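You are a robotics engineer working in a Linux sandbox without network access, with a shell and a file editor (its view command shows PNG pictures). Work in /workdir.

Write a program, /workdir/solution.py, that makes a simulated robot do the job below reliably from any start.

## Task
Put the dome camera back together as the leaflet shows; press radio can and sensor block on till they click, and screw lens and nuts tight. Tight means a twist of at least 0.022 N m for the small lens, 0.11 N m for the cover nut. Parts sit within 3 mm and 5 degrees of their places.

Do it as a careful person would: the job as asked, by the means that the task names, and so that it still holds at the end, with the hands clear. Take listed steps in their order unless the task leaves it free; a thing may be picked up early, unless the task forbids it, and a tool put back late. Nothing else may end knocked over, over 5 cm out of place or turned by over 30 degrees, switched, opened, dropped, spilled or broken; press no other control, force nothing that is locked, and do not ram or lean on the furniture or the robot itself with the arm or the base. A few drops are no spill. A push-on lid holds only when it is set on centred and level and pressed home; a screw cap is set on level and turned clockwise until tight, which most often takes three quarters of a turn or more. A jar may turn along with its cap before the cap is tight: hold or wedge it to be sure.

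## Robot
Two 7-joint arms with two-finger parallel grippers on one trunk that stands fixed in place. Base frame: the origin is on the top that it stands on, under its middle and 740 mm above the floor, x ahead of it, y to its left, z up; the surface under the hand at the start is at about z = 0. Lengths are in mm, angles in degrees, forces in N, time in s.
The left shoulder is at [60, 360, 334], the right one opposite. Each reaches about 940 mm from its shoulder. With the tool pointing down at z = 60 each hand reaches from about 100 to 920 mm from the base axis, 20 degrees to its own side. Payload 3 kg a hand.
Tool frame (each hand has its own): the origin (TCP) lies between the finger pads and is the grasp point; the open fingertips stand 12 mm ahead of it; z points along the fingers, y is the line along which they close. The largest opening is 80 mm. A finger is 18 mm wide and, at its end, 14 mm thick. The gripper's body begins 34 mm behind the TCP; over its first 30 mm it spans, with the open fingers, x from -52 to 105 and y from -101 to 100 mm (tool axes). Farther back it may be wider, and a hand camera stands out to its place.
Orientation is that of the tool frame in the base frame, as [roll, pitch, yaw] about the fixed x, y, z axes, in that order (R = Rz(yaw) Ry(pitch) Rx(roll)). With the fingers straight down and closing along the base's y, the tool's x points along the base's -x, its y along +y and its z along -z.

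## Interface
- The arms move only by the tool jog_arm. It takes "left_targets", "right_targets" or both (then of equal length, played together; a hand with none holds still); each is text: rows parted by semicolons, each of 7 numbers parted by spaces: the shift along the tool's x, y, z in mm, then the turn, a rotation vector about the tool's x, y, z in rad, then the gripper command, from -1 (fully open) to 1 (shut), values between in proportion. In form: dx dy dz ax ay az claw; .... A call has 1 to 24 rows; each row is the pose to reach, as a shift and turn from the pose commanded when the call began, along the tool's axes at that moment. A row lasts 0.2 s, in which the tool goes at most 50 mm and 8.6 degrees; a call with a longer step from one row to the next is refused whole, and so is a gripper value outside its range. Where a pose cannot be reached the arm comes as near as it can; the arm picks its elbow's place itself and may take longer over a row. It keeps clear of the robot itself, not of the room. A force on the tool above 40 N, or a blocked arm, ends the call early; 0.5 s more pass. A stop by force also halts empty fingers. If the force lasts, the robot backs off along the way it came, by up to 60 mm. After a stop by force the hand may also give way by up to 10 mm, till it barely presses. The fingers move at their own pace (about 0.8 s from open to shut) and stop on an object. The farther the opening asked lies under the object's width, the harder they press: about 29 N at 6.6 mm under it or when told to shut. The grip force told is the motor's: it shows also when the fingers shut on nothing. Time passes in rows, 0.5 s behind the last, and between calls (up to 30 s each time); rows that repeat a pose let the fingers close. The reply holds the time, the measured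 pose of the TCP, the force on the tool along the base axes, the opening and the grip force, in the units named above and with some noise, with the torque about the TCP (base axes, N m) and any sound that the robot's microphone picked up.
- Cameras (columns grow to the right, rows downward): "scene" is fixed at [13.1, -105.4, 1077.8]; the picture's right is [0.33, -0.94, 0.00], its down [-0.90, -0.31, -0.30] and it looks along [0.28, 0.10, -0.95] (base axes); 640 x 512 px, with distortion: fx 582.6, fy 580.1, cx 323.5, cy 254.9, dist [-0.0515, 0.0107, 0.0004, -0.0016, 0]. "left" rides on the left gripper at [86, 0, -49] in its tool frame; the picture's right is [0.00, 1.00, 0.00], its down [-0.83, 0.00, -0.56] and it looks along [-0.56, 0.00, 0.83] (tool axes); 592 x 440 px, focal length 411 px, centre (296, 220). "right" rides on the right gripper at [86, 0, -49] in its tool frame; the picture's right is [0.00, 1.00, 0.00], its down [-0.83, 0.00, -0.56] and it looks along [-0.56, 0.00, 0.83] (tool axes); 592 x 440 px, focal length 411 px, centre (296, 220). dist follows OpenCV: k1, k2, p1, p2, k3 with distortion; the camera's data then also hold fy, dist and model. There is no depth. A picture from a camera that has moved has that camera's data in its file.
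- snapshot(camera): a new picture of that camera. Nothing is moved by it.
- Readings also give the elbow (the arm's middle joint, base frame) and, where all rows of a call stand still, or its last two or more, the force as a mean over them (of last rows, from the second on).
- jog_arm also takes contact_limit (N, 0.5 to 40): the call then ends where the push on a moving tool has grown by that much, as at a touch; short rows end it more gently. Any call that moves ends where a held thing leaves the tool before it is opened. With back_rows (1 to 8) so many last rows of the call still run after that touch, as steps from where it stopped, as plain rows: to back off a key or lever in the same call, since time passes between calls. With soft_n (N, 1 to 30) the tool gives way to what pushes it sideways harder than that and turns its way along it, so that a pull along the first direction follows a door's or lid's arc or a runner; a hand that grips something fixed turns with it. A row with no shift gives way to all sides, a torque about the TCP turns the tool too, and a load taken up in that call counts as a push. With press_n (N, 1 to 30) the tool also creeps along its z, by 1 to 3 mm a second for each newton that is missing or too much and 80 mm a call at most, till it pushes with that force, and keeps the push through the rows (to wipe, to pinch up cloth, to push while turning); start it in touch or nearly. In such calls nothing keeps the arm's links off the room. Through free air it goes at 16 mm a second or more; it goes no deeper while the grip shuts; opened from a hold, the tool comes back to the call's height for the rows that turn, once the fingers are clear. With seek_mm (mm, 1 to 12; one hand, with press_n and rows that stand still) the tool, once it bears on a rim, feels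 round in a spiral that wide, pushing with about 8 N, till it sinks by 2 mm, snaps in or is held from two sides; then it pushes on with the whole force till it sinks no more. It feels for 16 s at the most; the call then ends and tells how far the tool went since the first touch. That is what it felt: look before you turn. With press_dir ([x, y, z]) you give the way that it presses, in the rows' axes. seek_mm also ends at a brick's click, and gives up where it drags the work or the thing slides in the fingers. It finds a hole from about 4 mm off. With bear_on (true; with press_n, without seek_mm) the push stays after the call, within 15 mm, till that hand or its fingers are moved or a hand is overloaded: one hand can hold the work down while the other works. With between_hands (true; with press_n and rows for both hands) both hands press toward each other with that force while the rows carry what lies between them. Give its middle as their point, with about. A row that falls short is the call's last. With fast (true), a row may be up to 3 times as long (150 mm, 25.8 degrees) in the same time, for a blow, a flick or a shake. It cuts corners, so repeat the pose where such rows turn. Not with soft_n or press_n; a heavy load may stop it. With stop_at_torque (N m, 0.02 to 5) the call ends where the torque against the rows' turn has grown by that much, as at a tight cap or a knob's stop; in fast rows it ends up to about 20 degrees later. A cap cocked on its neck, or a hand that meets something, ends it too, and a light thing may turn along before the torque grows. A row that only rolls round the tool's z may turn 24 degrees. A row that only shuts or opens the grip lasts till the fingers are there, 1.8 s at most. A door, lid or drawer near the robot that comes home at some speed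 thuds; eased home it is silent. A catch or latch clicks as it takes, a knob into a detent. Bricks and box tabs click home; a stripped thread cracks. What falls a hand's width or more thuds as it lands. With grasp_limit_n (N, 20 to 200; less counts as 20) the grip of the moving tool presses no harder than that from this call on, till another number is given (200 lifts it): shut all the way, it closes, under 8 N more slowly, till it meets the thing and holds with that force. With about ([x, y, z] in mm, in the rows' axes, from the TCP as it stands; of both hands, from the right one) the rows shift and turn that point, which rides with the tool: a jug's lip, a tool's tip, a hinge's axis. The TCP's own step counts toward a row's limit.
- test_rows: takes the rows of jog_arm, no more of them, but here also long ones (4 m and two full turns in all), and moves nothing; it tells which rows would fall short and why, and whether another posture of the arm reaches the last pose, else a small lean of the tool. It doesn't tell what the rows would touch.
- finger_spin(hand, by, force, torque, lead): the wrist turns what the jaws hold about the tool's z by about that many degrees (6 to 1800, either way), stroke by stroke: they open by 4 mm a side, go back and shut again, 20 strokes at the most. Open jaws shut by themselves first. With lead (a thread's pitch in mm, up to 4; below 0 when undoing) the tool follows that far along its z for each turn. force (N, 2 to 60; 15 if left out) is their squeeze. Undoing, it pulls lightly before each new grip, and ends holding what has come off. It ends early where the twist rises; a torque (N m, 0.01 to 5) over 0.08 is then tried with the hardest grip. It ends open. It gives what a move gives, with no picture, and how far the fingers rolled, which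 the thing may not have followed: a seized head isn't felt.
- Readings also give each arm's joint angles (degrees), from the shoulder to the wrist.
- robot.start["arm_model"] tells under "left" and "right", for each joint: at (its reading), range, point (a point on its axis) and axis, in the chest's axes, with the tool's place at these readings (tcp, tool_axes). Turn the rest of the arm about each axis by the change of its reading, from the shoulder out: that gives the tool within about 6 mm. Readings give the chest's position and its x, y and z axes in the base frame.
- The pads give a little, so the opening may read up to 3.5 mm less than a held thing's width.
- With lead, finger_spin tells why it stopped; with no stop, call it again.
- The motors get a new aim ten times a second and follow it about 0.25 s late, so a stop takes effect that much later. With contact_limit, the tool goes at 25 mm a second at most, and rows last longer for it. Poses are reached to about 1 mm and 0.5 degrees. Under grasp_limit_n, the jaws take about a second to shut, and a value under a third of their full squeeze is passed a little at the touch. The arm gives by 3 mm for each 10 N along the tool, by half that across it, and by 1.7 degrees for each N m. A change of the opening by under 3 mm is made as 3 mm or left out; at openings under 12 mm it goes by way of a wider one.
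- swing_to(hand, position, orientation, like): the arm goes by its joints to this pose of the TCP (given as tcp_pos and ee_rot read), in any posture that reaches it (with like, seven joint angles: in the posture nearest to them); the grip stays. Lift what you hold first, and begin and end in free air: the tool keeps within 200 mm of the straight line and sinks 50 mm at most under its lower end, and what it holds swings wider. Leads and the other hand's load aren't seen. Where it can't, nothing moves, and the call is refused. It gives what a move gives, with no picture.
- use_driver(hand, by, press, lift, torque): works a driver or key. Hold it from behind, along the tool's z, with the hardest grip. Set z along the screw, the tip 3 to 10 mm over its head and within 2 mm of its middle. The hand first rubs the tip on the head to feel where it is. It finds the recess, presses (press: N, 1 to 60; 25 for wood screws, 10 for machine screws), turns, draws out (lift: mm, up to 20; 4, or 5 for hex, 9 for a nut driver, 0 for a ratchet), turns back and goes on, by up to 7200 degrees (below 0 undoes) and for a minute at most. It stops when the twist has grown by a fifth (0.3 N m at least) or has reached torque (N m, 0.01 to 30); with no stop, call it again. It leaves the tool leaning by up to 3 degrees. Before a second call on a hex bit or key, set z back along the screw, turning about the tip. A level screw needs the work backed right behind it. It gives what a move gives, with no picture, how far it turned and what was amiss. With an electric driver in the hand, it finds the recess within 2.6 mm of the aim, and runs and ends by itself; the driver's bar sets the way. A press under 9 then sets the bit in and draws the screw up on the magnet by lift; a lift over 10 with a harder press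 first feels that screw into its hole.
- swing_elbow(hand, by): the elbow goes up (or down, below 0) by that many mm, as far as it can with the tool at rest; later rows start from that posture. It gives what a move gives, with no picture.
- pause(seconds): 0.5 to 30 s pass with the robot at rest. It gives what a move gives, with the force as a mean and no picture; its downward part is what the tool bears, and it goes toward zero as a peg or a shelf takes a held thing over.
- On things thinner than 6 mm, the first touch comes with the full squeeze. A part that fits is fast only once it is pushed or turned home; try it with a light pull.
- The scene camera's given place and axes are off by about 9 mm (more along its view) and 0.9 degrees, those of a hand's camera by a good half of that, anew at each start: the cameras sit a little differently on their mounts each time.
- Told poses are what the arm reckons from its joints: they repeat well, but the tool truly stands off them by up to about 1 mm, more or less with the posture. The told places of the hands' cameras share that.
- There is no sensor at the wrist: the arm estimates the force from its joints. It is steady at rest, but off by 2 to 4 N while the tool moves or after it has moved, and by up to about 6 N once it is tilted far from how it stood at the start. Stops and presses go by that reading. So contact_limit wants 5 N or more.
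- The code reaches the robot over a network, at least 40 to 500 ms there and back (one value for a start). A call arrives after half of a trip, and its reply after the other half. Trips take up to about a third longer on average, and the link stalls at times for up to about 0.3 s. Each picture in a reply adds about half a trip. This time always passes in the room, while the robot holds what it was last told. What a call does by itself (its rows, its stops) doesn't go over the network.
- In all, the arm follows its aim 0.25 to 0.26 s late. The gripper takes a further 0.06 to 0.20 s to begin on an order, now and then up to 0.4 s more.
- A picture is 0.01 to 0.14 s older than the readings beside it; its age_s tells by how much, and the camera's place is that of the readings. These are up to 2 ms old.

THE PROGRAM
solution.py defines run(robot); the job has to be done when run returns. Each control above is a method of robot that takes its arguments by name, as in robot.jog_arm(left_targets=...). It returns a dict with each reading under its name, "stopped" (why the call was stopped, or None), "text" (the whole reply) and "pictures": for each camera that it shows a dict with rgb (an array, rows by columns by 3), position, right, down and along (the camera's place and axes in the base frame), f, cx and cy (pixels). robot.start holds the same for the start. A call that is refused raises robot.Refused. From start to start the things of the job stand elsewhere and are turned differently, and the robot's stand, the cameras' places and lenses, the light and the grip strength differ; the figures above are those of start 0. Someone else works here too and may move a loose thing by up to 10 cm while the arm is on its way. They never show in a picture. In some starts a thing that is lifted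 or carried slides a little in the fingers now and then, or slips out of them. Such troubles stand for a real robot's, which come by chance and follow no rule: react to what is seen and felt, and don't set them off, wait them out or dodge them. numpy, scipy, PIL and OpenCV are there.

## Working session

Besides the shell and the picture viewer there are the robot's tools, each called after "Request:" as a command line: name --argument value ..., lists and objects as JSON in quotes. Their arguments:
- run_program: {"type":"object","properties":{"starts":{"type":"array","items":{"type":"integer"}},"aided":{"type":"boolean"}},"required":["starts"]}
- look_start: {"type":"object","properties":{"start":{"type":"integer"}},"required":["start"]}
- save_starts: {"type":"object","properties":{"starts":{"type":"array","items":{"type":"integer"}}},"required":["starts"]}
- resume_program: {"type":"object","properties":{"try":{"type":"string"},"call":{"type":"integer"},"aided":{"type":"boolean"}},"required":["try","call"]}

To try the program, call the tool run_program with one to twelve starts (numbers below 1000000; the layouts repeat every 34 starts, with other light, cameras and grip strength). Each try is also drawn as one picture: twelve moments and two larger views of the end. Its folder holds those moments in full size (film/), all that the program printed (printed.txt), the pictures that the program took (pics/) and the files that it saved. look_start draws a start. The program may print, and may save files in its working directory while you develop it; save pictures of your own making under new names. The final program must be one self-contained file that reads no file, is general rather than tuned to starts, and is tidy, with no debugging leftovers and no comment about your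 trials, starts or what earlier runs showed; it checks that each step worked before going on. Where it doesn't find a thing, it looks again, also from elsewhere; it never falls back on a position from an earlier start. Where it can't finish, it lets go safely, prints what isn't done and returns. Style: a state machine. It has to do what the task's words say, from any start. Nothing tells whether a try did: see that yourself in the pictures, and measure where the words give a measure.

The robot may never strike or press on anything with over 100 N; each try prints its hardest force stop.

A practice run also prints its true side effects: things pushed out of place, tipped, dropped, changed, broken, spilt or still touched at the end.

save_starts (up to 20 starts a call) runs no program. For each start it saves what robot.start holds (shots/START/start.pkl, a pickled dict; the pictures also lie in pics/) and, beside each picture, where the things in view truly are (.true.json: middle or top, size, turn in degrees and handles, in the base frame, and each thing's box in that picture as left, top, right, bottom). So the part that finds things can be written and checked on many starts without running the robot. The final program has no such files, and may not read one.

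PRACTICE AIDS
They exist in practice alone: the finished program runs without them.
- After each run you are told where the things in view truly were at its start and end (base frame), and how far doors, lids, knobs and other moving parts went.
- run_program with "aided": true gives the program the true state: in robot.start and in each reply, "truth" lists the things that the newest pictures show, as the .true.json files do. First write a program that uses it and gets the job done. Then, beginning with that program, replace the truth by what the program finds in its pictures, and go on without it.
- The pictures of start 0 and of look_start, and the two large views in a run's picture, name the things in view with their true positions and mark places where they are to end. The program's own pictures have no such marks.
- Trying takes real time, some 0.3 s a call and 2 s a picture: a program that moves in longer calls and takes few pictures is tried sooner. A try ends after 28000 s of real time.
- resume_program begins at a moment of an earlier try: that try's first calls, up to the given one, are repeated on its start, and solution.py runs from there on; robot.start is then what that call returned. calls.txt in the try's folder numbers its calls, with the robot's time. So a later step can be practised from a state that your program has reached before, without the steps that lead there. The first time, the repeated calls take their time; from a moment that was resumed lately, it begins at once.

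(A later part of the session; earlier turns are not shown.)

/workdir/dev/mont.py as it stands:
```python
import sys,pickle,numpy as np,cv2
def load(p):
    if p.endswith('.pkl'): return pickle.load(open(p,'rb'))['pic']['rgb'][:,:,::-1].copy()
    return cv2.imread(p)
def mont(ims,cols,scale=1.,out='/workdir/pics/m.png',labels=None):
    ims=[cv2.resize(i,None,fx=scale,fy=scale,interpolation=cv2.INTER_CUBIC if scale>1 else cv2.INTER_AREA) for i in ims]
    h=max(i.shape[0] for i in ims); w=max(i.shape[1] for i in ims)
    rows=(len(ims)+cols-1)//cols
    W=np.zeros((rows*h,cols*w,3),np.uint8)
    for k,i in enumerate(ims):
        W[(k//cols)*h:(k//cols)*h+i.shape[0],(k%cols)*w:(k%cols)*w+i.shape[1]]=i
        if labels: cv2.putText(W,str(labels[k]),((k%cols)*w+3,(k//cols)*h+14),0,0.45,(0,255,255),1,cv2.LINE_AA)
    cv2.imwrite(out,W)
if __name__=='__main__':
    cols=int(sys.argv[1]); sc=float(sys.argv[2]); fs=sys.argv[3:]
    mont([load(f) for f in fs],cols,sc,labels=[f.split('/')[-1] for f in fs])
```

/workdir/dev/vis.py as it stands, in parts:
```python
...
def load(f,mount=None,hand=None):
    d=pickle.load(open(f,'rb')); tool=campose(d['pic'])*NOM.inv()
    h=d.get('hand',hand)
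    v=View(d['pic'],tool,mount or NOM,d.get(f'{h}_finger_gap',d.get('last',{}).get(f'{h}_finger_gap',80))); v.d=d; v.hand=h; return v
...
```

View /workdir/runs/043_start1005/film.png

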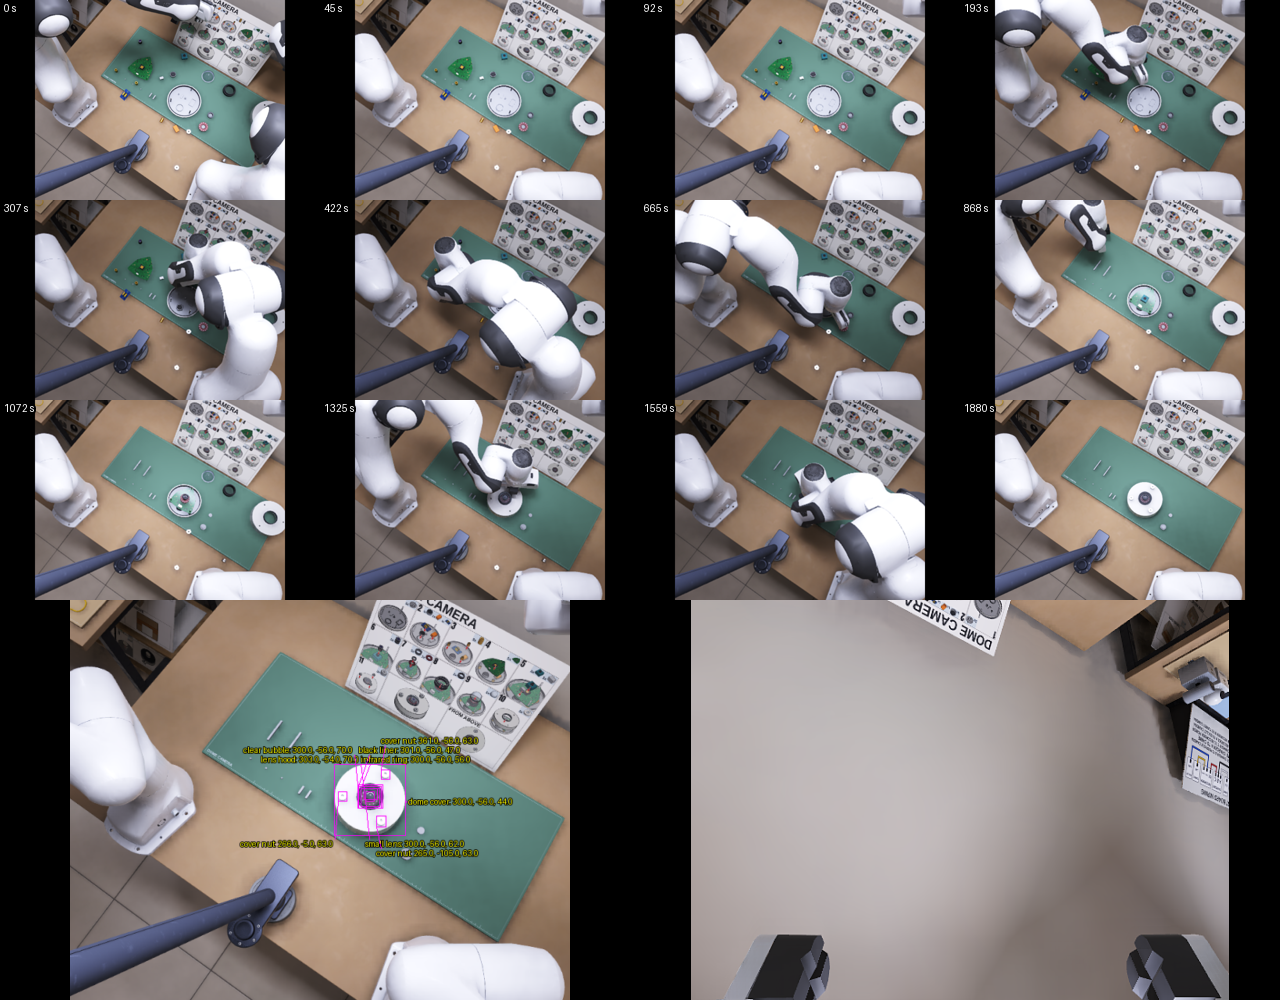

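```bash
cd /workdir; python3 - <<'EOF'
import glob,json,cv2,numpy as np,os
calls={int(l.split()[0]):float(l.split()[1]) for l in open('runs/043_start1005/calls.txt') if l.split()[0].isdigit()}
fs=[f for f in sorted(glob.glob('runs/043_start1005/pics/*.png'),key=lambda f:int(os.path.basename(f).split('_')[0])) if 990<calls.get(int(os.path.basename(f).split('_')[0]),0)<1260]
ims=[]
for f in fs:
    im=cv2.imread(f); j=json.load(open(f[:-3]+'json')); n=int(os.path.basename(f).split('_')[0])
    print(os.path.basename(f),calls[n],np.round(j['position']))
    im=cv2.resize(im[100:440,126:466],(300,300)); cv2.putText(im,os.path.basename(f)[:-4],(2,14),0,0.5,(0,255,255),1); ims.append(im)
while len(ims)%6: ims.append(ims[0]*0)
cv2.imwrite('pics/m.png',np.vstack([np.hstack(ims[i:i+6]) for i in range(0,len(ims),6)]))
EOF
grep -n "HOOD" src/e_parts.py; sed -n '/^class Step/,$p' src/e_parts.py
```

```text
622_left.png 1013.1 [247.  12. 142.]
625_left.png 1014.4 [ 211. -173.  195.]
628_left.png 1018.1 [ 222. -108.  144.]
641_left.png 1038.0 [238.   4. 141.]
652_left.png 1052.7 [239.   5. 145.]
655_left.png 1056.6 [ 289. -158.  189.]
658_left.png 1058.5 [ 309. -105.  144.]
673_left.png 1082.2 [257.  18. 146.]
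675_left.png 1083.4 [257.  18. 146.]
681_left.png 1092.2 [257.  18. 158.]
684_left.png 1096.3 [198. -56. 208.]
687_left.png 1098.3 [279. -23. 250.]
690_left.png 1101.0 [298. -55. 338.]
693_left.png 1108.0 [ 308. -153.  189.]
696_left.png 1111.0 [ 309. -106.  144.]
709_left.png 1127.1 [257.  19. 145.]
711_left.png 1129.7 [257.  19. 145.]
716_left.png 1134.3 [257.  19. 157.]
719_left.png 1136.9 [198. -56. 208.]
724_right.png 1143.3 [ 422. -226.  212.]
727_right.png 1145.5 [ 374. -182.  143.]
739_right.png 1166.7 [214. -56. 144.]
750_right.png 1180.4 [213. -56. 144.]
753_right.png 1182.8 [424. -86. 221.]
756_right.png 1196.3 [382. -63. 143.]
769_right.png 1217.1 [214. -56. 137.]
780_right.png 1233.7 [214. -55. 144.]
784_right.png 1238.9 [ 381. -416.  275.]
787_right.png 1241.1 [ 225. -100.  201.]
790_right.png 1243.9 [ 374. -354.  163.]
102:HOOD = Kind("lens hood", "grey", 0, [
172:    Step(HOOD, MAINBOARD, flat(0, 0, 25.1), 12),
class Step:
    """One part's place on its host. It begins to engage entry mm above that place, and sinks freely to landing."""

    def __init__(self, kind, host, place, entry, clicks=False, thread=None):
        self.kind, self.host, self.place, self.entry, self.clicks, self.thread = kind, host, place, entry, clicks, thread
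        self.landing = thread.pitch * thread.turns if thread else 1.5 if clicks else 0.0


STEPS = [
    Step(SPEAKER, BASE, flat(-38, 0, 6), 4.5),
    Step(DESICCANT, BASE, flat(14, -36, 6), 3.5),
    Step(POWER, BASE, flat(14, 20, 8.5, 90), 6.5),
    *[Step(SPACER, BASE, flat(*at, 6), 54) for at in STUDS],
    Step(MAINBOARD, BASE, flat(0, 0, 26), 34),
    Step(BLOCK, MAINBOARD, flat(0, 0, 4.9), 6, clicks=True),
    Step(CAN, MAINBOARD, flat(-39, 0, 1.9, 90), 5, clicks=True),
    Step(LENS, MAINBOARD, flat(0, 0, 18.9), 7, thread=Thread(0.5, 3, 0.065, 20)),
    Step(RING, MAINBOARD, flat(0, 0, 18.9), 18),
    Step(HOOD, MAINBOARD, flat(0, 0, 25.1), 12),
    Step(LINER, MAINBOARD, flat(0, 0, 1.6), 32),
    Step(BUBBLE, LINER, flat(0, 0, 15.5), 10),
    Step(COVER, BASE, flat(0, 0, 13.8), 68),
    *[Step(NUT, COVER, flat(*at, 34.2), 12.2, thread=Thread(0.8, 6, 0.16, 60)) for at in STUDS]]
```

View /workdir/pics/m.png

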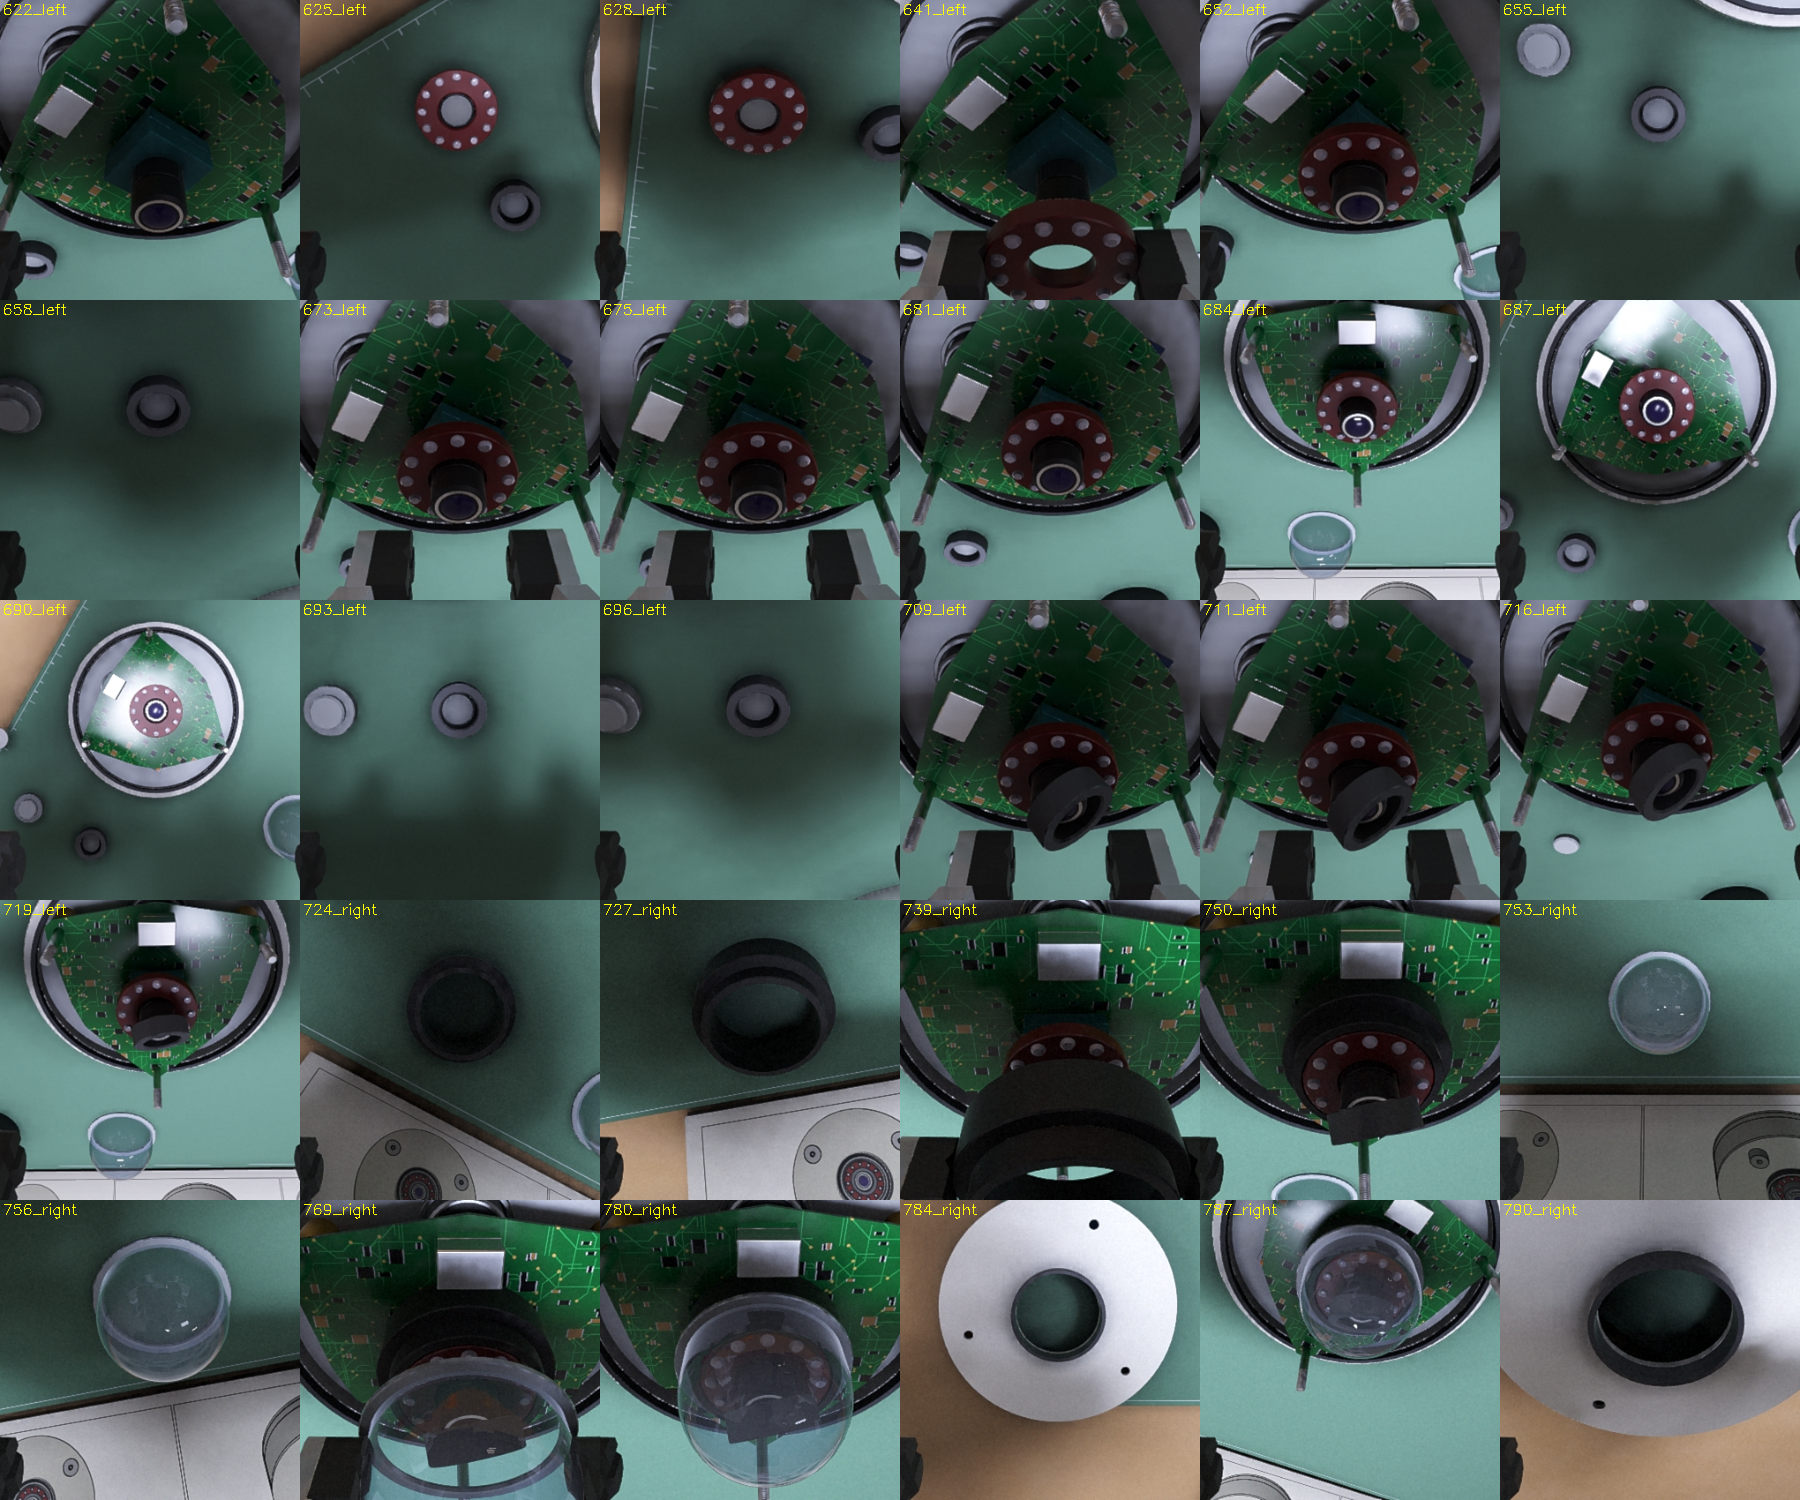

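```bash
cd /workdir; sed -n 95,112p src/e_parts.py; for f in runs/03[259]_start*/log.txt; do awk '/^(PICK|GRASP) \[lens hood/{p=1} /^CARRY/{p=0} p&&/grasp_limit_n/{printf "%s ", $NF} /^ALIGN \[lens hood/{a=1} a&&/pause/{printf " | %s", $NF; a=0} /^VERIFY \[lens hood/{v=1} v&&/found/{printf " V[%s %s %s %s %s %s %s]", $2,$3,$4,$5,$6,$7,$8; v=0} END{print "", FILENAME}' $f; done; grep -n -i "refus" runs/043_start1000/calls.txt | head -20
```

```text
LENS = Kind("small lens", "grey", 0, [
    Round(8.9, 0, 17.5, wall="dark"), ring_mark(7.6, 18, tone=1), ring_mark(6.4, 18, tone=-1, top="violet")],
    (18, 18, 0, 18), tips=5)
RING = Kind("infrared ring", "red", 30, [
    Round(20.8, 0, 6.2, bore=10, top="red", wall="red"),
    *[ring_mark(1.6, 7.5, at=(turn(Z, angle) @ X)[:2] * 17.5, tone=1) for angle in range(0, 360, 30)]],
    (42, 42, 0, 6), tips=-1, jaws=range(0, 180, 15), perch=6.6, tumbles=False, keys=12)
HOOD = Kind("lens hood", "grey", 0, [
    Round(13.9, 0, 8.7, clear=True), Round(13.9, 0, 8.7, bore=9.6, rims="", top="grey", wall="dark"),
    ring_mark(10.1, 8.7, tone=-1)], (28, 28, 0, 9), tips=2.8, soft=True)
LINER = Kind("black liner", "grey", 0, [
    Round(29.2, 0, 14.1, clear=True), Round(29.2, 0, 14.1, bore=21.9, rims="", wall="dark"),
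    Round(24.6, 14.1, 22.2, bore=21.9, rims="top side", top="dark")], (58.4, 58.4, 0, 14), tips=4, typical=0.45)
BUBBLE = Kind("clear bubble", "grey", 0, [
    Round(29.8, 0, 2, bore=25.7, rims="foot", top="grey"), ring_mark(25.7, 2, tone=-1),
    *[Round(r, z0, z1, rims="", clear=True) for r, z0, z1 in ((27, 2, 22), (25, 22, 30), (19, 30, 36), (12, 36, 39))]],
    (54, 54, 2, 16), tips=4, tumbles=False)
COVER = Kind("dome cover", "grey", 360, [
g26.5/0.6 g26.5/0.7 g27.0/0.6 g26.3/1.3  | g26.0/1.0 V[[-0.2 0.12 0. ] y-0.0 t0.0 0.93] runs/032_start35/log.txt
g26.5/0.1 g26.5/0.7  | g26.5/0.5 V[[-0.36 -0.5 -0. ] y0.0 t0.0 0.99] runs/032_start37/log.txt
g26.7/0.7  | g26.7/0.6 V[[ 0.2 0.57 -0. ] y-0.0 t0.0] runs/032_start41/log.txt
g26.7/1.1  | g26.7/1.1 V[[-0.32 0.07 0. ] y-0.0 t0.0 0.89] runs/032_start42/log.txt
g26.8/1.5  | g26.6/1.2 V[[-0.48 0.19 -0. ] y0.0 t0.0 0.92] runs/032_start44/log.txt
g26.7/1.3  | g26.7/0.9 V[[0.07 0.81 0. ] y-0.0 t0.0 0.86] runs/032_start47/log.txt
g25.1/1.8 g26.2/0.3 g24.3/1.9 g25.8/1.9  | g25.8/1.4 runs/032_start52/log.txt
g26.4/1.9  | g26.4/0.7 V[[ 0.14 -0.03 0.01] y-0.0 t0.0 0.38]g26.4/39.1  runs/032_start53/log.txt
g26.9/0.7  | g26.9/0.6 V[[0.16 0.66 0. ] y-0.0 t0.0 0.92] runs/035_start46/log.txt
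g26.6/1.0  | g26.6/0.6 V[[-0.67 0.41 -0. ] y0.0 t0.0 0.89] runs/035_start48/log.txt
g27.1/1.2  | g27.6/2.5 V[[-0.08 -0.08 -0. ] y0.0 t0.0 0.89] runs/035_start49/log.txt
67.3]}  | 67.3]} V[[-0.19 0.14 -0. ] y0.0 t0.0 0.89] runs/035_start50/log.txt
g27.3/2.5  | g27.7/3.4 V[[0.34 0.2 0. ] y-0.0 t0.0 0.91] runs/035_start54/log.txt
g26.6/0.4 g25.2/1.4 g26.2/0.7  | g26.2/0.7 V[[-0.69 -0.19 -0. ] y0.0 t0.0 0.94] runs/035_start55/log.txt
g26.7/0.9  | g27.0/1.9 V[[-0.08 -0.47 0.01] y-0.0 t0.0 0.95 [([301.0,] runs/035_start86/log.txt
g26.9/1.9  | g27.0/1.7 V[[ 0.49 0.37 -0. ] y0.0 t0.0] runs/035_start87/log.txt
one'}  | g26.9/29.8 V[[-0.18 0.48 -0. ] y-0.0 t0.0 1.04] runs/039_start121/log.txt
g27.0/0.0 g26.3/1.1  | g26.3/0.8 V[[ 0.48 -0.12 4. ] y-0.0 t0.0]g27.9/5.3 g27.0/3.1  | g27.0/3.4 V[[-0.14 0.29 -0. ] y-0.0 t0.0 0.83] runs/039_start56/log.txt
g26.6/1.0  | g26.6/0.6 V[[ 0.12 0.34 -0. ] y0.0 t0.0] runs/039_start59/log.txt
g26.9/2.1  | g26.5/0.6 V[[-0.31 -0.27 0. ] y-0.0 t0.0 0.89] runs/039_start61/log.txt
g27.2/0.5 g26.5/0.8  | g26.5/0.7 V[[ 0.04 0.25 -0. ] y0.0 t0.0] runs/039_start63/log.txt
g27.0/2.0  | g27.0/1.4 V[[0.09 0.04 0. ] y-0.0 t0.0 1.0] runs/039_start64/log.txt
g27.0/0.1 g25.5/2.8 g26.7/2.9  | g27.5/5.3 V[[ 0.16 -0.22 0. ] y-0.0 t0.0] runs/039_start66/log.txt
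g27.7/5.2 g25.5/5.2 g26.2/3.2  | g27.7/7.6 V[[0.13 0.6 0. ] y-0.0 t0.0 0.9] runs/039_start67/log.txt
```

```bash
cd /workdir; python3 - <<'EOF'
import glob,json,cv2,numpy as np,os
calls={int(l.split()[0]):l.split()[1:] for l in open('runs/043_start1000/calls.txt') if l.split()[0].isdigit()}
fs=sorted(glob.glob('runs/043_start1000/pics/*.png'),key=lambda f:int(os.path.basename(f).split('_')[0]))
print(' | '.join('%s %s %s'%(os.path.basename(f)[:-4],calls.get(int(os.path.basename(f).split('_')[0]),['0'])[0],np.round(json.load(open(f[:-3]+'json'))['position']).astype(int).tolist()) for f in fs[22:]))
EOF
cat dev/vis.py | head -40
```

```text
084_right 219.8 [208, -437, 328] | 088_right 224.7 [329, -437, 328] | 092_right 230.5 [382, -111, 190] | 097_left 236.9 [356, -31, 141] | 110_left 274.8 [202, -45, 95] | 123_left 300.0 [203, -45, 141] | 127_right 305.0 [78, 64, 186] | 135_left 317.0 [168, 148, 141] | 154_left 351.9 [228, -142, 93] | 166_left 368.2 [229, -142, 141] | 171_right 378.4 [102, 161, 198] | 174_right 386.6 [94, 91, 141] | 187_right 409.8 [314, -173, 98] | 199_right 434.6 [314, -171, 141] | 203_right 440.7 [155, -70, 178] | 207_right 445.4 [224, -119, 154] | 211_left 460.4 [253, 0, 142] | 224_left 482.8 [435, -61, 151] | 235_left 505.3 [434, -63, 89] | 241_left 514.4 [434, -63, 150] | 252_left 534.4 [435, -63, 89] | 258_left 544.2 [459, 94, 155] | 268_right 564.2 [399, -10, 187] | 272_right 570.2 [398, -62, 141] | 284_right 593.2 [359, -194, 150] | 297_right 620.7 [359, -192, 141] | 300_right 625.2 [171, 246, 186] | 303_right 630.2 [208, 123, 139] | 307_right 636.1 [266, 144, 141] | 319_right 661.5 [307, -130, 152] | 332_right 687.9 [308, -131, 140] | 336_left 693.8 [136, -205, 179] | 339_left 699.2 [176, -110, 154] | 343_left 707.4 [174, -119, 142] | 355_left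 728.6 [243, -73, 152] | 366_left 743.7 [244, -76, 89] | 372_left 761.6 [243, -74, 150] | 383_left 779.7 [242, -75, 89] | 388_left 791.3 [374, 94, 155] | 397_left 808.7 [399, 52, 187] | 400_left 814.0 [355, 80, 142] | 413_left 837.5 [207, -94, 151] | 423_left 850.9 [206, -95, 89] | 430_left 870.3 [206, -95, 151] | 440_left 888.8 [205, -95, 88] | 445_left 900.2 [330, 20, 154] | 455_left 918.6 [385, 38, 187] | 458_left 923.7 [333, -30, 162] | 461_left 934.1 [334, -8, 142] | 473_left 952.9 [192, -114, 152] | 484_left 974.0 [192, -113, 89] | 490_left 990.5 [192, -113, 150] | 501_left 1008.3 [192, -113, 89] | 506_left 1014.9 [331, 20, 155] | 516_right 1033.8 [399, -11, 186] | 520_left 1042.5 [340, 59, 142] | 533_left 1064.6 [193, -112, 151] | 545_left 1083.8 [192, -112, 142] | 548_left 1088.2 [287, 174, 256] | 552_left 1093.4 [332, 233, 141] | 564_left 1114.8 [303, -20, 143] | 575_left 1132.2 [302, -20, 140] | 578_left 1136.7 [432, -5, 200] | 581_left 1141.3 [377, -77, 172] | 585_left 1150.0 [386, -55, 142] | 597_left 1169.5 [214, -105, 119] | 610_left 1207.5 [216, -103, 141] | 613_left 1217.0 [428, 79, 176] | 616_left 1243.5 [414, 74, 141] | 629_left 1266.2 [177, -104, 115] | 642_left 1285.4 [178, -102, 141] | 646_left 1292.9 [455, 186, 188] | 649_left 1297.0 [439, 239, 141] | 662_left 1319.3 [281, -23, 135] | 685_left 1358.3 [255, -34, 141] | 688_left 1363.7 [210, -244, 196] | 691_left 1371.3 [247, -156, 144] | 703_left 1390.8 [259, -32, 140] | 715_left 1410.5 [258, -32, 144] | 718_left 1418.3 [279, 5, 189] | 721_left 1425.2 [275, 80, 144] | 735_left 1449.6 [280, -23, 145] | 752_left 1478.2 [280, -24, 142] | 756_left 1488.5 [342, -252, 212] | 759_left 1492.9 [312, -210, 144] | 771_left 1512.7 [219, -83, 142] | 782_left 1538.9 [219, -82, 143] | 786_right 1546.5 [439, -202, 221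] | 790_left 1555.6 [393, -158, 144] | 803_left 1578.9 [215, -104, 137] | 814_left 1594.9 [216, -103, 144] | 819_right 1617.6 [336, -449, 258] | 822_right 1638.2 [322, -190, 201] | 825_right 1657.1 [363, -410, 163] | 838_right 1709.7 [299, -193, 196] | 853_right 1739.8 [299, -193, 164] | 857_left 1747.0 [176, -61, 187] | 862_left 1755.7 [95, -94, 162] | 865_left 1759.4 [108, -86, 164] | 877_left 1808.5 [275, -108, 143] | 909_left 1938.5 [442, -73, 163] | 914_left 1947.7 [255, -302, 187] | 919_left 1970.5 [224, -357, 176] | 922_left 1976.8 [204, -349, 164] | 934_left 2001.7 [193, -98, 143] | 966_left 2092.6 [194, -14, 164] | 970_right 2100.6 [174, -494, 278] | 973_right 2104.7 [154, -498, 216] | 987_right 2132.6 [157, -503, 279] | 990_right 2148.6 [130, -515, 215] | 1014_right 2198.8 [124, -480, 173] | 1027_right 2228.2 [112, -511, 217] | 1061_right 2356.9 [124, -547, 270] | 1064_right 2361.4 [47, -539, 213] | 1078_right 0 [451, -23, 216] | 1089_right 0 [422, -34, 187] | 1094_right 0 [491, -88, 160] | 1099_left 0 [364, 35, 164] | 1111_left 0 [225, -81, 144] | 1141_left 0 [351, -141, 163]
import pickle,sys,glob,time
for f in sorted(glob.glob(__import__('os').environ.get('SRC','/workdir/src')+'/[a-i]_*.py')): exec(open(f).read())
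sys.path.insert(0,'/workdir/dev')
from mont import mont
np.set_printoptions(precision=2,suppress=True,linewidth=170)
def campose(p): return Pose(p['position'],Rotation.from_matrix(np.c_[p['right'],p['down'],p['along']]).as_matrix())
_a=math.atan2(0.5624,0.8269)
NOM=Pose((86,0,-49),np.c_[Y,(-math.cos(_a),0,-math.sin(_a)),(-math.sin(_a),0,math.cos(_a))])
def load(f,mount=None,hand=None):
    d=pickle.load(open(f,'rb')); tool=campose(d['pic'])*NOM.inv()
    h=d.get('hand',hand)
    v=View(d['pic'],tool,mount or NOM,d.get(f'{h}_finger_gap',d.get('last',{}).get(f'{h}_finger_gap',80))); v.d=d; v.hand=h; return v
def draw(v,items,sc=3,crop=None,others=()):
    im=cv2.resize(np.clip(v.image[:,:,::-1]*min(2.5,max(1,110/v.image.mean())),0,255).astype(np.uint8),None,fx=sc,fy=sc,interpolation=cv2.INTER_CUBIC)
    allp=[]
    for shape,pose in items:
        rows=v.outline(shape,pose,others); uv=v.project(pose(rows[:,:3])); allp.append(uv)
        for u in uv: cv2.circle(im,tuple(np.round(((u+0.5)*sc-0.5)*8).astype(int)),8,(0,0,255),-1,cv2.LINE_AA,3)
    if crop:
        uv=np.vstack(allp) if allp and len(np.vstack(allp)) else np.array([[296,220]]); c=((uv.min(0)+uv.max(0))/2*sc).astype(int); h=crop//2
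        im=cv2.copyMakeBorder(im,h,h,h,h,0)[c[1]:c[1]+crop,c[0]:c[0]+crop]
    return im
def geofit(make,par,free,views,poses,reaches=(4,3,2,2,1.5),extra=None):
    """offline: fit the shape's dimensions and a 6-dof pose for each view"""
    par=dict(par); poses=list(poses)
    for reach in reaches:
        Js=[];O=[];W=[]; n=len(free)
        for k,v in enumerate(views):
            eye=poses[k].inv()(v.camera.p); step=3*norm(eye)/v.f
            def rows(p): return np.vstack([r for pc in make(**p) for r in pc.edges(eye,step)])
            r0=rows(par); ok=v.shows(poses[k](r0[:,:3]))&~hidden_by(make(**par),r0[:,:3],eye)
            ic=v.camera.inv()*poses[k]; s,al,ac=v.edge_frames(r0[ok],ic); o,c=v.match(s,al,ac,r0[ok,6],reach)
            J=np.zeros((ok.sum(),n+6*len(views)+6))
            for i,name in enumerate(free):
                r1=rows({**par,name:par[name]+1e-5})
                if len(r1)==len(r0): J[:,i]=dot(v.pixels(ic(r1[ok,:3]))-s,ac)/1e-5
            for i in range(6):
                J[:,n+6*k+i]=J[:,-6+i]=dot(v.project(poses[k].nudged(1e-5*np.eye(6)[i])(r0[ok,:3]))-s,ac)/1e-5
            Js.append(J);O.append(o);W.append(edge_weight(c))
        J=np.vstack(Js);o=np.concatenate(O);w=np.concatenate(W)
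```

```bash
cd /workdir; python3 - <<'EOF'
import glob,json,cv2,numpy as np,os
ims=[]
for n in (224,235,284,297,355,366,413,423,473,484,533,545,970,973,987,990,1014,1027,1061,1064):
    f=glob.glob('runs/043_start1000/pics/%03d_*.png'%n)[0]
    im=cv2.imread(f); im=cv2.resize(im[100:440,126:466] if n<900 else im[:,76:516],(380,380)); im=np.clip(im*1.4,0,255).astype(np.uint8); cv2.putText(im,os.path.basename(f)[:-4],(2,14),0,0.5,(0,255,255),1); ims.append(im)
cv2.imwrite('pics/m.png',np.vstack([np.hstack(ims[i:i+5]) for i in range(0,len(ims),5)]))
EOF
sed -n 975,1010p runs/043_start1000/calls.txt | tr '\n' ';'; grep -n "^SPACER" -A3 src/e_parts.py
```

```text
975 2109.2 s swing_to;976 2111.3 s swing_to;977 2113.7 s swing_to;978 2115.8 s swing_to;979 2117.8 s swing_to;980 2120.0 s swing_to;981 2122.3 s swing_to;982 2124.4 s swing_to;983 2126.5 s swing_to;984 2128.7 s swing_to;985 2130.7 s swing_to;986 2132.2 s pause;987 2132.6 s snapshot;988 2146.6 s swing_to;989 2148.1 s pause;990 2148.6 s snapshot;991 2159.4 s swing_to;992 2161.1 s jog_arm;993 2163.1 s jog_arm;994 2164.8 s jog_arm;995 2166.6 s jog_arm;996 2168.1 s pause;997 2169.7 s jog_arm;998 2171.2 s jog_arm;999 2172.9 s jog_arm;1000 2174.9 s swing_to;1001 2177.3 s swing_to;1002 2180.4 s swing_to;1003 2181.9 s pause;1004 2182.3 s snapshot;1005 2185.3 s jog_arm;1006 2187.8 s jog_arm;1007 2189.2 s jog_arm;1008 2190.7 s jog_arm;1009 2192.1 s jog_arm;1010 2193.7 s jog_arm;81:SPACER = Kind("brass spacer", "brass", 0, [
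82-    Round(6.3, 0, 20, bore=3, rims="", top="brass", wall="brass"), Round(6.3, 0, 20, clear=True),
83-    ring_mark(3.5, 20, tone=-1), ring_mark(3.2, 0, tone=1)], (12.7, 12.7, 4, 20), tips=12.5, reversible=True)
84-MAINBOARD = Kind("mainboard", "glossy", 360, [
```

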